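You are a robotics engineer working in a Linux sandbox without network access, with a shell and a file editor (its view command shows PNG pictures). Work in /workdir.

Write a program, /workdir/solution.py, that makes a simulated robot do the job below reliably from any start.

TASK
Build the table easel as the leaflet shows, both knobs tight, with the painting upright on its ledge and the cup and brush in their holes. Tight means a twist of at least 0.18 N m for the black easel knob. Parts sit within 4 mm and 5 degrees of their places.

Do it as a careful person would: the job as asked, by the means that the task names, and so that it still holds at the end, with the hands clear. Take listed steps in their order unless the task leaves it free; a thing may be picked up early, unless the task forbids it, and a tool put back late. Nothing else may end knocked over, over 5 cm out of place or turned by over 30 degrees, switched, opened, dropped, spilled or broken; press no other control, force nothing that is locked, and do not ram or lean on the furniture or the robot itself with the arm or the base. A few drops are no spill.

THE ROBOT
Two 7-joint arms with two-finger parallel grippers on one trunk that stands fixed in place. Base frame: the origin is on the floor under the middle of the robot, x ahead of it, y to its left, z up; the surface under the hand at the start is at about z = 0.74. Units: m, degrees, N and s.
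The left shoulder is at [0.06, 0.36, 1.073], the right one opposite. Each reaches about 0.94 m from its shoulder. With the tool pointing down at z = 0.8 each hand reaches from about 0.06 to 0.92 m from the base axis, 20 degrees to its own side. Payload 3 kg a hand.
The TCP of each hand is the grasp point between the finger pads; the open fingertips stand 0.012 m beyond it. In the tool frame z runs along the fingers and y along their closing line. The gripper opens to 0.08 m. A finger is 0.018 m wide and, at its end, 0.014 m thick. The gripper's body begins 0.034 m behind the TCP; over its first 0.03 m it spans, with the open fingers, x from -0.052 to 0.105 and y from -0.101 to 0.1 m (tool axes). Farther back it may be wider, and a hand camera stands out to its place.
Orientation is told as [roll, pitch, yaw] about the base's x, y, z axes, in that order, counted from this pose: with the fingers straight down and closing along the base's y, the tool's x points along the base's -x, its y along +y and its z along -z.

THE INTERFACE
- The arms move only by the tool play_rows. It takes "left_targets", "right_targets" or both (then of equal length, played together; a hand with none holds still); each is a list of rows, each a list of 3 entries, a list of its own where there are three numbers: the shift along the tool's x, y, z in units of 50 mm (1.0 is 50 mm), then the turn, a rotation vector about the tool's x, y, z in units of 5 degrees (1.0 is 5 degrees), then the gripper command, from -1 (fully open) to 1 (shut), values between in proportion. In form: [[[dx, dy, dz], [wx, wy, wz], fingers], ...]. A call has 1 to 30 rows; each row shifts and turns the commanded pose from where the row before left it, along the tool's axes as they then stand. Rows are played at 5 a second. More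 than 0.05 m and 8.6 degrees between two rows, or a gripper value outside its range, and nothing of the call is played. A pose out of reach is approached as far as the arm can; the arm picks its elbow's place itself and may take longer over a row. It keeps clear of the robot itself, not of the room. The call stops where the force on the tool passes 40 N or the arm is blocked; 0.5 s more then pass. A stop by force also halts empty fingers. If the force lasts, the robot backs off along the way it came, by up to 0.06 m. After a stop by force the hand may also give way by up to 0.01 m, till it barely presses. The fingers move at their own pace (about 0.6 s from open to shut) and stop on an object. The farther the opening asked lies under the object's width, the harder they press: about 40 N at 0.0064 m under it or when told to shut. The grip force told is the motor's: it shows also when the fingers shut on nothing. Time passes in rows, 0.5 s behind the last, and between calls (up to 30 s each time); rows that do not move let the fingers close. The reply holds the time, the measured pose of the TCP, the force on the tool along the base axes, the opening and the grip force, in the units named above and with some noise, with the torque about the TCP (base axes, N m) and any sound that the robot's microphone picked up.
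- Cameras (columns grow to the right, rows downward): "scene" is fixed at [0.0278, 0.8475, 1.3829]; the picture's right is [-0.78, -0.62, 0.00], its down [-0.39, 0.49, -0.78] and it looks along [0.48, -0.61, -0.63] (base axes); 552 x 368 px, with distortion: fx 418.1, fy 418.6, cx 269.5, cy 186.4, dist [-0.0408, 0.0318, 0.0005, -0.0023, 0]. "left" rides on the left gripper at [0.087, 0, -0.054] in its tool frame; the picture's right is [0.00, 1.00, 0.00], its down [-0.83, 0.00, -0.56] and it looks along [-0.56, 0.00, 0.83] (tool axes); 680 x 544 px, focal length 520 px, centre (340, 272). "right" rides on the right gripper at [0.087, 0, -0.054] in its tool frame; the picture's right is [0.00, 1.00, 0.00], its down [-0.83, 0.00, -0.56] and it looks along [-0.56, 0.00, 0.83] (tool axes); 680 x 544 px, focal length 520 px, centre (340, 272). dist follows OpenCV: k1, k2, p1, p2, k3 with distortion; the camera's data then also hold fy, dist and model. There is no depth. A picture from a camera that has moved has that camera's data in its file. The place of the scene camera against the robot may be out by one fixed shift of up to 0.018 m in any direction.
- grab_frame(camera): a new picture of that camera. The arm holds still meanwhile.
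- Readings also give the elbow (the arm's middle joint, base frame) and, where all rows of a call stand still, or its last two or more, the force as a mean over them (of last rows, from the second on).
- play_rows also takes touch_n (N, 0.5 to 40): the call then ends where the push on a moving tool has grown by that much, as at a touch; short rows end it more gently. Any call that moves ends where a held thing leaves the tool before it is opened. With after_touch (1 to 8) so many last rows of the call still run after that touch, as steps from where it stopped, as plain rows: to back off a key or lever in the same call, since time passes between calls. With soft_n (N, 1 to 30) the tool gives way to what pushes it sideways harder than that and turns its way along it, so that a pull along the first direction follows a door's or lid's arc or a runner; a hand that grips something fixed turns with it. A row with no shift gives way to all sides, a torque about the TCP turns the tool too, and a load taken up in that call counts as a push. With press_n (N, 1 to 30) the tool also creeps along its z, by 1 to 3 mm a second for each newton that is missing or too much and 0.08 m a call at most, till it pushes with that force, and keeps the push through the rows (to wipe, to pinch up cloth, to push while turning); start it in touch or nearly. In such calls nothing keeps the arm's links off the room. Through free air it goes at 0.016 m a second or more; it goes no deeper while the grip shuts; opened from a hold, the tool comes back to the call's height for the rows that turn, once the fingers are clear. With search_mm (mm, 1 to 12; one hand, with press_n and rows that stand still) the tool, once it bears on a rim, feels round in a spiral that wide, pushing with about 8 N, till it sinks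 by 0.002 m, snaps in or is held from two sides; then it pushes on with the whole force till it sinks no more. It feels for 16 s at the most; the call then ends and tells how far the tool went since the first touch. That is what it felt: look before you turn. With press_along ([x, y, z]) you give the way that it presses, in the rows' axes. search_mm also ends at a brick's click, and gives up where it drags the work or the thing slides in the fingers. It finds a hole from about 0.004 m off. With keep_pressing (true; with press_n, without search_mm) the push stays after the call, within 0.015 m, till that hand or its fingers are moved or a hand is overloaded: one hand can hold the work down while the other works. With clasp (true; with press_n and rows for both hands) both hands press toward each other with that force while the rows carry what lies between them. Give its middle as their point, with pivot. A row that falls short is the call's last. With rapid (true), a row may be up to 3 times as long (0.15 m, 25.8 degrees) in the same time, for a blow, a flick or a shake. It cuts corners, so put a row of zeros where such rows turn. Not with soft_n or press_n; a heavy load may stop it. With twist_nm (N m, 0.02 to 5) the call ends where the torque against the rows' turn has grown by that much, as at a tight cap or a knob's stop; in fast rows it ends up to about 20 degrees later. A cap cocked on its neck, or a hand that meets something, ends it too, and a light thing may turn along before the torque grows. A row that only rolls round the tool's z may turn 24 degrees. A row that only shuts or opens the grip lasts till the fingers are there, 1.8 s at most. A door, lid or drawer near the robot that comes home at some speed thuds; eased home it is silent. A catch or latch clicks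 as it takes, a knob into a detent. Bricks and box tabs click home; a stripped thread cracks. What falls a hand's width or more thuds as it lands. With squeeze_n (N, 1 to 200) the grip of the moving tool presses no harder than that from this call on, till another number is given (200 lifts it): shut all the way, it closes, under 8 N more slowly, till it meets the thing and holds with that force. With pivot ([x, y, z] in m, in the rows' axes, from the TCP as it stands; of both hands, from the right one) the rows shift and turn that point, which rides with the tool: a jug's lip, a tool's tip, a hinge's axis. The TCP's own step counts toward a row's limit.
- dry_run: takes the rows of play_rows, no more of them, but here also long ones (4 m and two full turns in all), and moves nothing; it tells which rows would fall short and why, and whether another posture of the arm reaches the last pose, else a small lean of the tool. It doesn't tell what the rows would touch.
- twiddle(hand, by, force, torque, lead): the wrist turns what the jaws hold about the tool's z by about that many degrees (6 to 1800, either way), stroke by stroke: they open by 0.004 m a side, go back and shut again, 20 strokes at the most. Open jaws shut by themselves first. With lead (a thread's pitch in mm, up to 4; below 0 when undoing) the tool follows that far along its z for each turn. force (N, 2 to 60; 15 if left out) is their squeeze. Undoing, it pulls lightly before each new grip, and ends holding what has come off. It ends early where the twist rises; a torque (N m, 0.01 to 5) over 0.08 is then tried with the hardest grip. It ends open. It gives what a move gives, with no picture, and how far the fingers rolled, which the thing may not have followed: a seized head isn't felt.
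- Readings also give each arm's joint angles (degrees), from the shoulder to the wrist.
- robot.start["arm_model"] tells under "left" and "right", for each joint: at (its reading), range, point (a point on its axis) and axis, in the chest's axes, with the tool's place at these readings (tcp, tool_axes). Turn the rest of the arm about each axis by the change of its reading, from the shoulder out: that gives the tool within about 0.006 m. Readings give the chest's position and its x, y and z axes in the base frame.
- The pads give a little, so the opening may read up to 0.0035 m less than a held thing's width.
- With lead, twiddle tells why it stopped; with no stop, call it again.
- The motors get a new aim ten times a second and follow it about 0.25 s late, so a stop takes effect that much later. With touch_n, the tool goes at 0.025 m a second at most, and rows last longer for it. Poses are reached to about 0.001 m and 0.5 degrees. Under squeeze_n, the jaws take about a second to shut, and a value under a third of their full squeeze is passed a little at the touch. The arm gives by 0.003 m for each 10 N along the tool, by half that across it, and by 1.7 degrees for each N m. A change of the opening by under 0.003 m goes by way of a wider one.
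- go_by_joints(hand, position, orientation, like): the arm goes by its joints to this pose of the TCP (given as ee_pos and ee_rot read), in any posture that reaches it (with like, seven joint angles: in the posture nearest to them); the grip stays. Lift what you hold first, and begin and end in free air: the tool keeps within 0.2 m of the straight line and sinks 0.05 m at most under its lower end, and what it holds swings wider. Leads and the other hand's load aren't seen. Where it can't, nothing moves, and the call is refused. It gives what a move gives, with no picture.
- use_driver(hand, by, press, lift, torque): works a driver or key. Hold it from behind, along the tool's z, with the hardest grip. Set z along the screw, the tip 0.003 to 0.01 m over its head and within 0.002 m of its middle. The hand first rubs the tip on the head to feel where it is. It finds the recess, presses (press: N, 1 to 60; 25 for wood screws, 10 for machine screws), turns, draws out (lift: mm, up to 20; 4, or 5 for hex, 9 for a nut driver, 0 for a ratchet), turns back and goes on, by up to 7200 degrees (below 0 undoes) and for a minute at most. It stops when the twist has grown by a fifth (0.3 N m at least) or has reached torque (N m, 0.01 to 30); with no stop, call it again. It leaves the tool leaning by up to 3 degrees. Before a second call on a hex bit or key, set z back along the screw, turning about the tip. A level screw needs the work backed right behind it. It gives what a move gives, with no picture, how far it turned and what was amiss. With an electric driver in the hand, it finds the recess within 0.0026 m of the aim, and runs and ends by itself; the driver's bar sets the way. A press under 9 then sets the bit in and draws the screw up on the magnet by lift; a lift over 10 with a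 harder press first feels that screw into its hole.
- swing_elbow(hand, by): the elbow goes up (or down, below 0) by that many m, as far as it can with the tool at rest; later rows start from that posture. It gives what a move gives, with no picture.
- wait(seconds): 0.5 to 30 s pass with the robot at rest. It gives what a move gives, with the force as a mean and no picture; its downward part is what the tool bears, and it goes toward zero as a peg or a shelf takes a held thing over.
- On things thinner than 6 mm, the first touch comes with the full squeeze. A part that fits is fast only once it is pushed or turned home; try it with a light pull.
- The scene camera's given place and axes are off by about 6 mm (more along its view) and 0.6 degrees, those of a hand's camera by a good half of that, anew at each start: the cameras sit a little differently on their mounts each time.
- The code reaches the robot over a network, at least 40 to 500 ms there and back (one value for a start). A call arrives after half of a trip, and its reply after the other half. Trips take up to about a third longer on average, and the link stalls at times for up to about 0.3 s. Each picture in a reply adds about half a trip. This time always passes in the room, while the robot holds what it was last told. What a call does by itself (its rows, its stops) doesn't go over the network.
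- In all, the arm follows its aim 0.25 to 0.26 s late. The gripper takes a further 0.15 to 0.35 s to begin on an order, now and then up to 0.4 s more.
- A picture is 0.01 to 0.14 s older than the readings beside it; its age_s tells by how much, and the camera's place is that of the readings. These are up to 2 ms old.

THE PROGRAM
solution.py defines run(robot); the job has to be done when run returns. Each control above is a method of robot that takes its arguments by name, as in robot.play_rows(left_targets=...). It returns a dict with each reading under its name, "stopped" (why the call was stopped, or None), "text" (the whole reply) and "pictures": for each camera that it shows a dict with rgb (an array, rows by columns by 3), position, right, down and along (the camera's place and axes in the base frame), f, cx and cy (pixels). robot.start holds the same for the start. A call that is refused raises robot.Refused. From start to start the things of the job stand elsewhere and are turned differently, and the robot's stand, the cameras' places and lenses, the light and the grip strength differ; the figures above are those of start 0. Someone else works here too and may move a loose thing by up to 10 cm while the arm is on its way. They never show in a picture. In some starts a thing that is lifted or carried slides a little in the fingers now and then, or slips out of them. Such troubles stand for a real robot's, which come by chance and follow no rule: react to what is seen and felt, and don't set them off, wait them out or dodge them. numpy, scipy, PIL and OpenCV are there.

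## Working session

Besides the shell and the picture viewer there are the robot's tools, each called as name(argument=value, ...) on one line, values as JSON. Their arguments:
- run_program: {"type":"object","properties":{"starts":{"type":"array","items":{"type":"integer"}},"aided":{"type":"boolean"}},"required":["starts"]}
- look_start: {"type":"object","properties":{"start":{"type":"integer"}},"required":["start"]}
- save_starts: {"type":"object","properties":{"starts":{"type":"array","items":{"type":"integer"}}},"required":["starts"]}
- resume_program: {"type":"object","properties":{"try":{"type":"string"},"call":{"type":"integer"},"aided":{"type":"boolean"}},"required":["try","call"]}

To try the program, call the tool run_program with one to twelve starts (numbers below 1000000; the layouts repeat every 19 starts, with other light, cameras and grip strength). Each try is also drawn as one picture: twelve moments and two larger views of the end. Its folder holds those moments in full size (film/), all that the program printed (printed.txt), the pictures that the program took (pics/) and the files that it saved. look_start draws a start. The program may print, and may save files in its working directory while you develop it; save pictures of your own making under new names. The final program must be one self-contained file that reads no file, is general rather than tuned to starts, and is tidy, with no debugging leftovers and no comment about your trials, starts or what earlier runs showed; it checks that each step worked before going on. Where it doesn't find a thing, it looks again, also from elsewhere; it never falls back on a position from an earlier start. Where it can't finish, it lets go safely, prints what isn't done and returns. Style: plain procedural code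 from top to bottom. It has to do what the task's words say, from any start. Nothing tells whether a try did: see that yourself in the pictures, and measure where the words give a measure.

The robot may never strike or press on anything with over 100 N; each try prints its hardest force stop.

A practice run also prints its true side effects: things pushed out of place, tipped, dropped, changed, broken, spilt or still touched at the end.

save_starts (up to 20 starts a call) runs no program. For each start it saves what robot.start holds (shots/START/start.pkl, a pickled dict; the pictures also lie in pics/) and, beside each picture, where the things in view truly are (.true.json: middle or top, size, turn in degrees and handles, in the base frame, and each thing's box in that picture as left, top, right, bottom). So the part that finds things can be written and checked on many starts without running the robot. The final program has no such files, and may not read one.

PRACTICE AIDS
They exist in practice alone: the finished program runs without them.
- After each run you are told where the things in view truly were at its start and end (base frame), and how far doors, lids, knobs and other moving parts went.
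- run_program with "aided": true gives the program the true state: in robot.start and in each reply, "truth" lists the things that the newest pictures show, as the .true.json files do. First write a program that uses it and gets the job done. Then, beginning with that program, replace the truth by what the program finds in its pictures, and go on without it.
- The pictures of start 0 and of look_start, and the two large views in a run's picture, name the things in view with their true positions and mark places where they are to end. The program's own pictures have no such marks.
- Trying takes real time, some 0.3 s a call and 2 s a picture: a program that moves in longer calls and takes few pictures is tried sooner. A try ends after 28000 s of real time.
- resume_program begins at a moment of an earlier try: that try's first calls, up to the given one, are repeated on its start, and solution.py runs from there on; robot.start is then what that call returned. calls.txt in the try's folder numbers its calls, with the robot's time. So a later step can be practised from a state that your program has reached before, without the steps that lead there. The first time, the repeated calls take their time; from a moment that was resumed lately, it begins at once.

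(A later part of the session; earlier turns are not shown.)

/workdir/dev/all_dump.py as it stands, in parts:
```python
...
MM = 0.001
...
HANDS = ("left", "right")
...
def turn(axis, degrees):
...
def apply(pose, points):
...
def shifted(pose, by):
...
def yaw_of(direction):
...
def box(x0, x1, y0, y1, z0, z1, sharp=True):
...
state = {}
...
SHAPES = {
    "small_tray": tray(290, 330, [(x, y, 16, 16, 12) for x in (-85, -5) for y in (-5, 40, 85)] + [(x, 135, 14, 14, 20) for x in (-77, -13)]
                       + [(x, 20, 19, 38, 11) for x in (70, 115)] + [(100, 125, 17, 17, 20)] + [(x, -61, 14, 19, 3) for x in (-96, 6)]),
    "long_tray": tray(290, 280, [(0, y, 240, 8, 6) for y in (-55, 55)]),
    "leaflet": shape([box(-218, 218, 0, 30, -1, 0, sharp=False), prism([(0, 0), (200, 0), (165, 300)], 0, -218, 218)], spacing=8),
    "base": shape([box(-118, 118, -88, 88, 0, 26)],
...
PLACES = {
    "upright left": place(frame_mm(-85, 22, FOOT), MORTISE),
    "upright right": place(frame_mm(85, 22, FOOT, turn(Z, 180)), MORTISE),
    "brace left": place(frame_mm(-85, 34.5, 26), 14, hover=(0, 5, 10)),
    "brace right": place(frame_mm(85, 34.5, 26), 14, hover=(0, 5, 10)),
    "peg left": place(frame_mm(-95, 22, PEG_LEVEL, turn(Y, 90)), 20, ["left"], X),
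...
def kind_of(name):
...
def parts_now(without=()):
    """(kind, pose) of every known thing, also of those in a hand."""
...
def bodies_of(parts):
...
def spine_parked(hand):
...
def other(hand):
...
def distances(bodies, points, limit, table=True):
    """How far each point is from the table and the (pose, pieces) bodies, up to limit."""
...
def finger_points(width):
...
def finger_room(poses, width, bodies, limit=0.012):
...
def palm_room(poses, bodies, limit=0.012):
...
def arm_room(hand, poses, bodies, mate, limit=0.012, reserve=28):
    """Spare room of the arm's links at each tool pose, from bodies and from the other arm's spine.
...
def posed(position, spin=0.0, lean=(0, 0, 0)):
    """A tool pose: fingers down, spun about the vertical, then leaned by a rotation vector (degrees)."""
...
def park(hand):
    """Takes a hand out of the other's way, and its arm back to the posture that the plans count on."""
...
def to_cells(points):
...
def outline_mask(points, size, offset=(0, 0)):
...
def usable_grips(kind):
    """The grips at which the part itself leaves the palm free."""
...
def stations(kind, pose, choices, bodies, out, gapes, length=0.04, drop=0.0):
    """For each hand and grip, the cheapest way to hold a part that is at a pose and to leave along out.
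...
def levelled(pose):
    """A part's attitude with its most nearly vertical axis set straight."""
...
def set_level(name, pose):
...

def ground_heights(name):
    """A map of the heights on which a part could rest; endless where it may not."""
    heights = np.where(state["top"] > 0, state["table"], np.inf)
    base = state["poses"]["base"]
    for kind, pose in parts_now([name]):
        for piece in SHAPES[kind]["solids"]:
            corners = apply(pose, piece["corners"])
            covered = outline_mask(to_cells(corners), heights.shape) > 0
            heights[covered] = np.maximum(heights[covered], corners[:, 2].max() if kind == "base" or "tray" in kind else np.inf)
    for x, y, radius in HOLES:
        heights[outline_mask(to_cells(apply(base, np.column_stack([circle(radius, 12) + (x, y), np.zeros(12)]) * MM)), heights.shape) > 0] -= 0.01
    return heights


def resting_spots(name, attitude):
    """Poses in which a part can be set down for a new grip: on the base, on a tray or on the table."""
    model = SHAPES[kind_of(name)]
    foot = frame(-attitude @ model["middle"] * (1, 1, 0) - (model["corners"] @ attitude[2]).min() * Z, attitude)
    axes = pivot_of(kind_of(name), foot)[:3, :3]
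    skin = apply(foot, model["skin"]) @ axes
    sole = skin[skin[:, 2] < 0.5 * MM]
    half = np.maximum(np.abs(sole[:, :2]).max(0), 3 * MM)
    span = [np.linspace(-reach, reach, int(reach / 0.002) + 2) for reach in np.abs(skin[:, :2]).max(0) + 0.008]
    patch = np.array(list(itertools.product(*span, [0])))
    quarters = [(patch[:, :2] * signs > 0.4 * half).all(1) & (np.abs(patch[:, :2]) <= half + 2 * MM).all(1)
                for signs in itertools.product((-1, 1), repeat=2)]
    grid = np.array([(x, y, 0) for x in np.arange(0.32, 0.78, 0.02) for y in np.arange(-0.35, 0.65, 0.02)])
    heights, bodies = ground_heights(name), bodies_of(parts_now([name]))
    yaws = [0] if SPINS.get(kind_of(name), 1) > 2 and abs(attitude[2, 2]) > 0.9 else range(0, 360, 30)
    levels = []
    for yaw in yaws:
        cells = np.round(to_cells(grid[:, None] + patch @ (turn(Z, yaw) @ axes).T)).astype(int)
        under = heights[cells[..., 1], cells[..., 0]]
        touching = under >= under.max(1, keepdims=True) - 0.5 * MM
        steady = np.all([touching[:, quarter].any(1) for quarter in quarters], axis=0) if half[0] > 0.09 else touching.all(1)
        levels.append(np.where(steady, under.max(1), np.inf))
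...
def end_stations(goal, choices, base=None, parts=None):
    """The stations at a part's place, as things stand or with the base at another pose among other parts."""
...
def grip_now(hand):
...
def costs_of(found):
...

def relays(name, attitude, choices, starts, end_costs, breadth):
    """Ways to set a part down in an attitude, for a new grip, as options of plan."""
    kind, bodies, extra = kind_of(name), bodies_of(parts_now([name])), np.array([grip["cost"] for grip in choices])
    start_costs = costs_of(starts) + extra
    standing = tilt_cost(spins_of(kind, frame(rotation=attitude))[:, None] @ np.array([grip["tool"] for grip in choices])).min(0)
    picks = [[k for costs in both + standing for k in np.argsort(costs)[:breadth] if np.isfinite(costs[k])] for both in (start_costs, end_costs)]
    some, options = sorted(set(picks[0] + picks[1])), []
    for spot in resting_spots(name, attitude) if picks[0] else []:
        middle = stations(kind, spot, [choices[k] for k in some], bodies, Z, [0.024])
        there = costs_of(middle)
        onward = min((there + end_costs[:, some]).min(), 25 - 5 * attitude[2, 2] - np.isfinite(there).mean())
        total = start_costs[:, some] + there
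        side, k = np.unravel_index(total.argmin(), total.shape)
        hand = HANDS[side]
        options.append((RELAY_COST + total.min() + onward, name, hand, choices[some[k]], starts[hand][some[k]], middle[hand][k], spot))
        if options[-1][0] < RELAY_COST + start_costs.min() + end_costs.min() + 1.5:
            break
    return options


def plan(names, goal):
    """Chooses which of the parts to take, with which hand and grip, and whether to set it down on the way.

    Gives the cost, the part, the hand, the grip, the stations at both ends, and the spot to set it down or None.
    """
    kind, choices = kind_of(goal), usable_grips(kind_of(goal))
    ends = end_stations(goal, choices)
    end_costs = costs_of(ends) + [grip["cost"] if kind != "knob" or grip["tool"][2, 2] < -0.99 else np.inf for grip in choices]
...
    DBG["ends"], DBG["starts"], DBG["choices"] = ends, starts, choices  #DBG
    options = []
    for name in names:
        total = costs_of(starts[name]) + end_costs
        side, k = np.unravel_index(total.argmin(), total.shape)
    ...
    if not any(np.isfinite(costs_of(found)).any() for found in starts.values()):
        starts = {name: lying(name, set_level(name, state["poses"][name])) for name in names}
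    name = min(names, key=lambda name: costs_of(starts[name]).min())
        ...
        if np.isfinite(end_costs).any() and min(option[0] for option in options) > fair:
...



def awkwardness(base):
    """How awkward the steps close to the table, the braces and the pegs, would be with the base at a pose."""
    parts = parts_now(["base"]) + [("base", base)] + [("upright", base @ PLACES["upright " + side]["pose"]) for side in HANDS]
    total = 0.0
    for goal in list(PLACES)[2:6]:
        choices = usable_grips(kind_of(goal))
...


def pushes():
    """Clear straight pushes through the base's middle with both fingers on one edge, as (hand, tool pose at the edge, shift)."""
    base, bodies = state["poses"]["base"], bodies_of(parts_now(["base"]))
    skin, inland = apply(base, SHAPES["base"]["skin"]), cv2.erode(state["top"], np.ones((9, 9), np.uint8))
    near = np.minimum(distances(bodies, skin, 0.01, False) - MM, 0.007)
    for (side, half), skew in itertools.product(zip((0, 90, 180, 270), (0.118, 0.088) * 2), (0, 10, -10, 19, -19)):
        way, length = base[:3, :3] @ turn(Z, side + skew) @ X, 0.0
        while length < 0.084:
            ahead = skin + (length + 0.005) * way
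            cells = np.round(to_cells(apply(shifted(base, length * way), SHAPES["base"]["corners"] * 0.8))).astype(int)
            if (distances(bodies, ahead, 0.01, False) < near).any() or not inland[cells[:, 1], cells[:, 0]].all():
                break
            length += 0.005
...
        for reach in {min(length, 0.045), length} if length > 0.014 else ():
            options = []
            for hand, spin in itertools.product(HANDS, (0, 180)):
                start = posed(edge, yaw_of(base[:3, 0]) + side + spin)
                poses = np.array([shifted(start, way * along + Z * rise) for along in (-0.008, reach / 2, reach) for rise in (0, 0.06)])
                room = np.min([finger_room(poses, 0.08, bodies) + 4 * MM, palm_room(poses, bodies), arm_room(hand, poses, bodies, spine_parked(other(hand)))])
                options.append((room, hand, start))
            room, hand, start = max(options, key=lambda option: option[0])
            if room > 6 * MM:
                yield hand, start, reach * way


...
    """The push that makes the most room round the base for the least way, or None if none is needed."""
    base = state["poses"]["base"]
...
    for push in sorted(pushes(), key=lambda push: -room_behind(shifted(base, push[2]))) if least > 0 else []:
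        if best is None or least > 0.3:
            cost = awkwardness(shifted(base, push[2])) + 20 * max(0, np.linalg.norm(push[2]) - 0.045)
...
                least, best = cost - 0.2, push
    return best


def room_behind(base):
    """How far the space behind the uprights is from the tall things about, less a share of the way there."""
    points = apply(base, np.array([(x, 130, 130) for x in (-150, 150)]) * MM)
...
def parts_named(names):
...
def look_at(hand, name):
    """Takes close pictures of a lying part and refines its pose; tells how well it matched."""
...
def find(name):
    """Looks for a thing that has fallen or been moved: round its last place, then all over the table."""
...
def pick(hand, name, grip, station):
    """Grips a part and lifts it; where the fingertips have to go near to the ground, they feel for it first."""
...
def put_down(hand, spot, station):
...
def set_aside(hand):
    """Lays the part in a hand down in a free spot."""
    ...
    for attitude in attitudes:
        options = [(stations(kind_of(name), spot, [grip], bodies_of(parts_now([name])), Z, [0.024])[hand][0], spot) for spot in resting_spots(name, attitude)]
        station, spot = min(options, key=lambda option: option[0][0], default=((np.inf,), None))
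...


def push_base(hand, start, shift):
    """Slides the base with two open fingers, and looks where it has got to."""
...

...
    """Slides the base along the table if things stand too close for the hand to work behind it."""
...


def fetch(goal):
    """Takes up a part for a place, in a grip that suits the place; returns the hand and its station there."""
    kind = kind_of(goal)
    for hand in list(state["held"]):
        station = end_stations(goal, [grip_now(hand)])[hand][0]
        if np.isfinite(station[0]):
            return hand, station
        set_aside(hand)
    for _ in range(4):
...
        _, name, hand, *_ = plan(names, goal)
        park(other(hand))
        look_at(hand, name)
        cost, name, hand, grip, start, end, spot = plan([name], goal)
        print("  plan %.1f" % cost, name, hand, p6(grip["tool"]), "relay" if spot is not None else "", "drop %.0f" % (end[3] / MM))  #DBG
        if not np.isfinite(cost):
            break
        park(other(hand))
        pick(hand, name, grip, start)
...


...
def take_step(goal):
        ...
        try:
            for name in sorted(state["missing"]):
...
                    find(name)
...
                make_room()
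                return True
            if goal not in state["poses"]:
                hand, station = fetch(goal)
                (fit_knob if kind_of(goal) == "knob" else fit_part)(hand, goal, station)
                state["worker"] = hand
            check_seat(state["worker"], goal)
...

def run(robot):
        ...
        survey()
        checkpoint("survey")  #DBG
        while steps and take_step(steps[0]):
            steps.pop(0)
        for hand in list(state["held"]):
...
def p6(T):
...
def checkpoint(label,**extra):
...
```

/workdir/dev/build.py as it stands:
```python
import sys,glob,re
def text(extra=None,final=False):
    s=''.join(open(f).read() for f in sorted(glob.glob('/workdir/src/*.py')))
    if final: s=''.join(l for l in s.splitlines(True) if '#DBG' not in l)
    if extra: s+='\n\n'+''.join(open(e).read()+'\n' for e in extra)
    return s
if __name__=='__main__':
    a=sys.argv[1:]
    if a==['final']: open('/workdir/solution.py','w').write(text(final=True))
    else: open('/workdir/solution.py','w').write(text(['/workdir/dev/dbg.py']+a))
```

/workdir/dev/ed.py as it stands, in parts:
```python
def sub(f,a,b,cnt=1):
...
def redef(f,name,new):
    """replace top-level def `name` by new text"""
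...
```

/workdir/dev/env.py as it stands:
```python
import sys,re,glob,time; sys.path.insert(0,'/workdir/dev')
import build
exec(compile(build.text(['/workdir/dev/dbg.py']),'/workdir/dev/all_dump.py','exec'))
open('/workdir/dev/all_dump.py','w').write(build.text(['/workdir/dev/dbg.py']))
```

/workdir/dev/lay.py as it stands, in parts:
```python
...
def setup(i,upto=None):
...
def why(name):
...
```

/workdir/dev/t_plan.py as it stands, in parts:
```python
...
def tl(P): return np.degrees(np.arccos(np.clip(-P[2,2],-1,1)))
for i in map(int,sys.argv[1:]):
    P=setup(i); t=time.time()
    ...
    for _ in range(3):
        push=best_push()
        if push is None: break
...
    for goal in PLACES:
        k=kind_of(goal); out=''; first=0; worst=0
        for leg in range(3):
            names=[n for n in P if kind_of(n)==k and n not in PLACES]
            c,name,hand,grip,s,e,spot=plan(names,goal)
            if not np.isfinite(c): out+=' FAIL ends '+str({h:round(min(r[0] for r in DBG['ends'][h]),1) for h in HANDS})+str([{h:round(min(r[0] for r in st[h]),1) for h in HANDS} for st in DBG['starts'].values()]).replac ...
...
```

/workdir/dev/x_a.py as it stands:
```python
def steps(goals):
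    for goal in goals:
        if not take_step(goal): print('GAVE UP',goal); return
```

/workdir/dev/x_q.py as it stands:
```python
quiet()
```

```bash
cd /workdir/dev; export OMP_NUM_THREADS=1 OPENBLAS_NUM_THREADS=1
python3 - <<'E'
from ed import *
sub('60','''def ground_heights(name):
    """A map of the heights on which a part could rest; endless where it may not."""''','''def ground_heights(name, aside):
    """A map of the heights on which a part could rest; endless where it may not. Aside means well away from the base."""''')
sub('60','''heights.shape) > 0] -= 0.01
    return heights''','''heights.shape) > 0] -= 0.01
    if aside:
        heights[outline_mask(to_cells(apply(base, box(-215, 215, -185, 185, 0, 1)["corners"])), heights.shape) > 0] = np.inf
    return heights''')
sub('60','def resting_spots(name, attitude):','def resting_spots(name, attitude, aside=False):')
sub('60','ground_heights(name), bodies_of','ground_heights(name, aside), bodies_of')
sub('60','def relays(name, attitude, choices, starts, end_costs, breadth):','def relays(name, attitude, choices, starts, end_costs, breadth, aside=False):')
sub('60','resting_spots(name, attitude) if picks[0]','resting_spots(name, attitude, aside) if picks[0]')
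sub('60','''def plan(names, goal):''','''def start_stations(name, choices, pose=None, parts=None):
    pose, parts = state["poses"][name] if pose is None else pose, parts or parts_now([name])
    return stations(kind_of(name), pose, choices, bodies_of(parts), Z, [0.024, 0.012])


def plan_aside(names):
    """Like plan, for a part that is only to be laid out of the way."""
    name, choices = names[0], usable_grips(kind_of(names[0]))
    options = relays(name, levelled(state["poses"][name]), choices, start_stations(name, choices), np.zeros((2, len(choices))), 8, True)
    return min(options + [(np.inf, name, HANDS[0], None, None, None, None)], key=lambda option: option[0])


def plan(names, goal):''')
sub('60','''    lying = lambda name, pose: stations(kind, pose, choices, bodies_of(parts_now([name])), Z, [0.024, 0.012])
    starts = {name: lying(name, state["poses"][name]) for name in names}
''','''    starts = {name: start_stations(name, choices) for name in names}
''')
sub('60','''lying(name, set_level(name, state["poses"][name]))''','''start_stations(name, choices, set_level(name, state["poses"][name]))''')
sub('60','''def awkwardness(base):''','''def built_before(kind, base):
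    """The easel on a base, as it stands when the first part of a kind is due."""
    due = itertools.takewhile(lambda goal: kind_of(goal) != kind, PLACES)
    return [("base", base)] + [(kind_of(goal), base @ PLACES[goal]["pose"]) for goal in due]


def crowded(name):
    """Whether the growing easel would make a part much harder to reach than it is now."""
    kind = kind_of(name)
    choices, easel = usable_grips(kind), built_before(kind, state["poses"]["base"])
    left = [part for part in parts_now([name]) if part[0] not in dict(easel)]
    later = costs_of(start_stations(name, choices, parts=left + easel)).min()
    return later > 2.4 and later > costs_of(start_stations(name, choices)).min() + 1


def awkwardness(base):''')
sub('60','''    parts = parts_now(["base"]) + [("base", base)] + [("upright", base @ PLACES["upright " + side]["pose"]) for side in HANDS]
    total = 0.0
''','''    parts, total = parts_now(["base"] + small_things()) + built_before("brace", base), 0.0
''')
sub('60','''def built_before(''','''def small_things():
    return [name for name in state["poses"] if kind_of(name) in ("knob", "cup") and name not in state["missing"]]


def built_before(''')
redef('60','pushes','''
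def pushes():
    """Straight pushes through the base's middle with both fingers on one edge.

    Gives the hand, its pose at the edge, the shift, and the small things that have to make way.
    """
    base, bodies = state["poses"]["base"], bodies_of(parts_now(["base"] + small_things()))
    skin, inland = apply(base, SHAPES["base"]["skin"]), cv2.erode(state["top"], np.ones((9, 9), np.uint8))
    near = np.minimum(distances(bodies, skin, 0.01, False) - MM, 0.007)
    for (side, half), skew in itertools.product(zip((0, 90, 180, 270), (0.118, 0.088) * 2), (0, 10, -10, 19, -19)):
        way, length = base[:3, :3] @ turn(Z, side + skew) @ X, 0.0
        while length < 0.084:
            cells = np.round(to_cells(apply(shifted(base, length * way), SHAPES["base"]["corners"] * 0.8))).astype(int)
            if (distances(bodies, skin + (length + 0.005) * way, 0.01, False) < near).any() or not inland[cells[:, 1], cells[:, 0]].all():
                break
            length += 0.005
        edge = base[:3, 3] - way * (half + 0.009) / np.cos(np.radians(skew)) + 0.026 * Z
        for reach in sorted({min(length, 0.03), min(length, 0.045), min(length, 0.065), length}) if length > 0.014 else ():
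            options = []
            for hand, spin in itertools.product(HANDS, (0, 180)):
                start = posed(edge, yaw_of(base[:3, 0]) + side + spin)
                poses = np.array([shifted(start, way * along + Z * rise) for along in (-0.008, reach / 2, reach) for rise in (0, 0.06)])
                room = np.min([finger_room(poses, 0.08, bodies) + 4 * MM, palm_room(poses, bodies), arm_room(hand, poses, bodies, spine_parked(other(hand)))])
                options.append((room, hand, start))
            room, hand, start = max(options, key=lambda option: option[0])
            swept = np.vstack([points + share * reach * way for points in (skin, apply(shifted(start, -0.008 * way), finger_points(0.08))) for share in (0, 0.5, 1)])
            if room > 6 * MM:
                yield hand, start, reach * way, [name for name in small_things() if distances(bodies_of(parts_named([name])), swept, 0.01, False).min() < 5 * MM]
''')
redef('60','best_push','''
def best_push():
    """The push that makes the most room round the base for the least effort, or None if none is needed."""
    base, tall = state["poses"]["base"], bodies_of(parts_now(["base"]))
    behind = apply(base, np.array([(x, 130, 130) for x in (-150, 150)]) * MM)
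    effort = lambda push: 20 * max(0, np.linalg.norm(push[2]) - 0.045) + 0.7 * len(push[3])
    least, best = awkwardness(base) - 1.2, None
    options = pushes() if least > 0 else []
    for push in sorted(options, key=lambda push: effort(push) - 30 * distances(tall, behind + push[2], 0.1).sum())[:25]:
        cost = effort(push) + (awkwardness(shifted(base, push[2])) if effort(push) < least else 0)
        if cost < least:
            least, best = cost - 0.3, push
    return best
''')
redef('60','room_behind','')
redef('90','make_room','''
def take(names, planner):
    """Looks closely at the part that a planner chooses and picks it up; returns the hand, its next station and the spot to set it down."""
    _, name, hand, *_ = planner(names)
    park(other(hand))
    look_at(hand, name)
    cost, name, hand, grip, start, end, spot = planner([name])
    if not np.isfinite(cost):
        raise RuntimeError(f"no grip suits the {kind_of(name)}")
    print("  plan %.1f" % cost, name, hand, p6(grip["tool"]), "relay" if spot is not None else "", "drop %.0f" % (end[3] / MM))  #DBG
    park(other(hand))
    pick(hand, name, grip, start)
    return hand, end, spot


def clear_away(name):
    if np.isfinite(plan_aside([name])[0]):
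        hand, station, spot = take([name], plan_aside)
        put_down(hand, spot, station)


def make_room():
    """Slides the base where things stand too close to work behind it, and lays aside the parts that the easel would shut in."""
    for _ in range(3):
        push = best_push()
        if push is not None:
            print("  push", push[0], push[2] / MM, push[3])  #DBG
            for name in push[3]:
                clear_away(name)
            push_base(*push[:3])
    for name in ["ledge", "rail"] + small_things():
        if name not in state["missing"] and crowded(name):
            clear_away(name)
''')
sub('90','''        if push is not None:
            print("  push", push[0], push[2] / MM, push[3])  #DBG
            for name in push[3]:
                clear_away(name)
            push_base(*push[:3])
''','''        if push is None:
            break
        print("  push", push[0], push[2] / MM, push[3])  #DBG
        for name in push[3]:
            clear_away(name)
        push_base(*push[:3])
''')
redef('90','fetch','''
def fetch(goal):
    """Takes up a part for a place, in a grip that suits the place; returns the hand and its station there."""
    kind = kind_of(goal)
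    for hand in list(state["held"]):
        station = end_stations(goal, [grip_now(hand)])[hand][0]
        if np.isfinite(station[0]):
            return hand, station
        set_aside(hand)
    for _ in range(4):
        names = [name for name in state["poses"] if kind_of(name) == kind and name not in PLACES and name not in state["missing"]]
        if not names:
            raise RuntimeError(f"no {kind} is to be found")
        hand, station, spot = take(names, lambda some: plan(some, goal))
        if spot is None:
            return hand, station
        put_down(hand, spot, station)
        checkpoint("relay " + goal)  #DBG
    raise RuntimeError(f"no grip takes the {kind} to its place")
''')
sub('90','''            for name in sorted(state["missing"]):
                if kind_of(name) in ("base", kind_of(goal)):
                    find(name)
            if goal == "base":
                make_room()
                return True
''','''            for name in sorted(state["missing"]):
                if kind_of(name) in ("base", kind_of(goal)) or goal == "base":
                    find(name)
            if goal == "base":
                for hand in list(state["held"]):
                    set_aside(hand)
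                make_room()
                checkpoint("done base")  #DBG
                return True
''')
sub('90','''        checkpoint("survey")  #DBG
''','''        checkpoint("survey")  #DBG
        steps[1:3] = sorted(steps[1:3], key=lambda goal: -(state["poses"]["base"] @ PLACES[goal]["pose"])[:2, 3] @ (1, 0.5))
''')
sub('80','resting_spots(name, attitude)]','resting_spots(name, attitude, True)]')
sub('/workdir/dev/t_plan.py','''        P['base']=shifted(P['base'],push[2]); print('  push',push[0],push[2]*1000,'%.1f'%awkwardness(P['base']),'%.0f s'%(time.time()-t))
    for goal in PLACES:
''','''        for n in push[3]: aside(n)
        P['base']=shifted(P['base'],push[2]); print('  push',push[0],push[2]*1000,'%.1f'%awkwardness(P['base']),'%.0f s'%(time.time()-t))
    for n in ['ledge','rail']+small_things():
        if crowded(n): aside(n)
    steps=list(PLACES); steps[:2]=sorted(steps[:2], key=lambda goal: -(state["poses"]["base"] @ PLACES[goal]["pose"])[:2, 3] @ (1, 0.5))
    for goal in steps:
''')
sub('/workdir/dev/t_plan.py','''for i in map''','''def aside(n):
    c,name,hand,grip,s,e,spot=plan_aside([n])
    if np.isfinite(c): print('  aside',n,hand,'%.1f'%c,p6(P[n])[:2],'->',p6(spot)[:3]); P[n]=spot
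    else: print('  aside FAIL',n)
for i in map''')
E
(python3 t_plan.py 0 1 2 3 4 5 6 7 8 9 > o1.txt 2>&1 &  python3 t_plan.py 10 11 12 13 14 15 16 17 18 > o2.txt 2>&1; wait); cat o1.txt o2.txt | cut -c1-220
```

```text
start 0 [593. 235. -89.]
  push left [-42.76  14.02  -0.  ] 0.0 10 s
  rail plac  | 1.5 l l@[20  0 15] w28 pick 1.5/t1 put 0.0/t0
  46 s
start 1 [560. 177.   1.]
  rail plac  | 3.5 l l@[20  0 15] w28 pick 1.5/t0 put 0.0/t0 | 0.0 l l@[-20   0  15] w28 pick 0.0/t0 put 0.0/t0
  knob righ  | 6.9 l 1@[ 0  0 17] w27 pick 2.9/t25 put 0.3/t25 | 0.4 l 1@[ 0  0 15] w27 pick 0.4/t0 put 0.0/t0
  41 s
start 2 [451. 138.  -5.]
  upright r  | 7.9 l 1@[  8   0 178] w24 pick 0.8/t30 put 0.4/t30 | 3.4 r 1@[  8   0 178] w24 pick 1.6/t40 put 1.4/t50
  upright l  | 6.9 l 0@[  8   0 105] w24 pick 2.2/t0 put 0.0/t0 | 2.1 l 0@[  8   0 178] w24 pick 0.6/t40 put 1.0/t50
  brace lef  | 6.6 l 0@[ 0 14 24] w10 pick 0.0/t10 put 0.0/t10 | 4.5 l 0@[ 0 33 17] w10 pick 0.6/t29 put 3.7/t29
  48 s
start 3 [546. 237. -84.]
  aside knob 0 right 2.0 [389.19 213.21] -> [340. 170. 740.]
  aside knob 1 right 2.1 [409.87 122.53] -> [340. 130. 740.]
  push left [-63.26  14.92  -0.01] 0.0 25 s
  aside rail left 5.5 [450.25 436.57] -> [700. 630. 740.]
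  slat high  | 6.5 r 2@[71  0 36] w6 pick 2.5/t13 put 0.7/t13 | 0.4 r 2@[-15   0  39] w6 pick 0.3/t12 put 0.1/t12
  80 s
start 4 [581. 141. -92.]
  43 s
start 5 [533. 145.  25.]
  47 s
start 6 [496. 130. -87.]
  upright r  | 7.1 l 1@[  8   0 105] w24 pick 1.9/t0 put 0.0/t0 | 2.6 l 1@[  8   0 178] w24 pick 0.6/t40 put 1.5/t50
  42 s
start 7 [656. 131. -84.]
  push left [-43.76  10.47  -0.  ] 0.0 12 s
  knob righ  | 11.0 l 1@[ 0  0 17] w27 pick 6.6/t50 put 1.4/t50 | 0.0 l 1@[ 0  0 15] w27 pick 0.0/t0 put 0.0/t0
  64 s
start 8 [488. 205.   5.]
  aside knob 0 left 2.4 [675.66 183.38] -> [400.   -30.   746.63]
  brace lef  | 6.6 l 0@[ 0 14 24] w10 pick 0.0/t10 put 0.0/t10 | 4.6 l 0@[ 0 33 17] w10 pick 0.7/t29 put 3.6/t29
  34 s
start 9 [593. 149. -94.]
  push left [-36.82  15.64  -0.  ] 0.0 5 s
  upright r  | 6.6 l 1@[  4   0 105] w24 pick 0.8/t0 put 0.0/t0 | 2.1 l 1@[  4   0 178] w24 pick 0.9/t40 put 1.0/t50
  peg right  | 5.1 l 2@[ 10   0 -19] w14 pick 4.0/t28 put 0.6/t40
  52 s
start 10 [389.  32. -85.]
  upright r  | 7.4 l 0@[  8   0 105] w24 pick 1.5/t0 put 0.6/t0 | 2.8 l 0@[  8   0 178] w24 pick 1.2/t55 put 1.1/t35
  peg right  | 6.8 r 0@[  9   0 -12] w14 pick 2.7/t0 put 0.1/t0 | 2.0 r 0@[ 10   0 -17] w14 pick 0.4/t20 put 1.3/t36
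  38 s
start 11 [490.  93. -90.]
  40 s
start 12 [539. 190. -97.]
  push right [29.33  6.33  0.  ] 0.1 9 s
  41 s
start 13 [638. 198. 173.]
  push left [-6.15 29.36 -0.  ] 0.2 12 s
  53 s
start 14 [630. 162.   2.]
  38 s
start 15 [ 642.  140. -104.]
  push left [-84.79   6.03  -0.  ] 0.5 22 s
  brace lef  | 6.9 r 2@[ 0 26 17] w10 pick 0.0/t0 put 0.0/t0 | 4.8 l 2@[ 0 33 17] w10 pick 1.7/t29 put 3.0/t29
  rail plac  | 1.5 l l@[62  0 16] w28 pick 0.6/t30 put 0.4/t30
  60 s
start 16 [536. 179.   2.]
  upright r  | 6.5 l 1@[  8   0 105] w24 pick 1.3/t1 put 0.5/t0 | 2.1 r 1@[  8   0 178] w24 pick 0.9/t48 put 0.7/t42
  upright l  | 7.3 l 2@[  8   0 105] w24 pick 1.2/t1 put 0.6/t0 | 3.0 r 2@[  8   0 178] w24 pick 1.5/t55 put 1.0/t35
  42 s
start 17 [532. 147. -18.]
  44 s
start 18 [632. 248. 162.]
  rail plac  | 1.8 l l@[ 0  0 18] w28 pick 0.8/t1 put 0.0/t0
  42 s
```

```bash
cd /workdir
python3 dev/build.py dev/x_a.py dev/x_q.py && python3 -m pyflakes solution.py 2>/dev/null | head; python3 -c "import ast;ast.parse(open('solution.py').read())"
```

```text
(no output)
```

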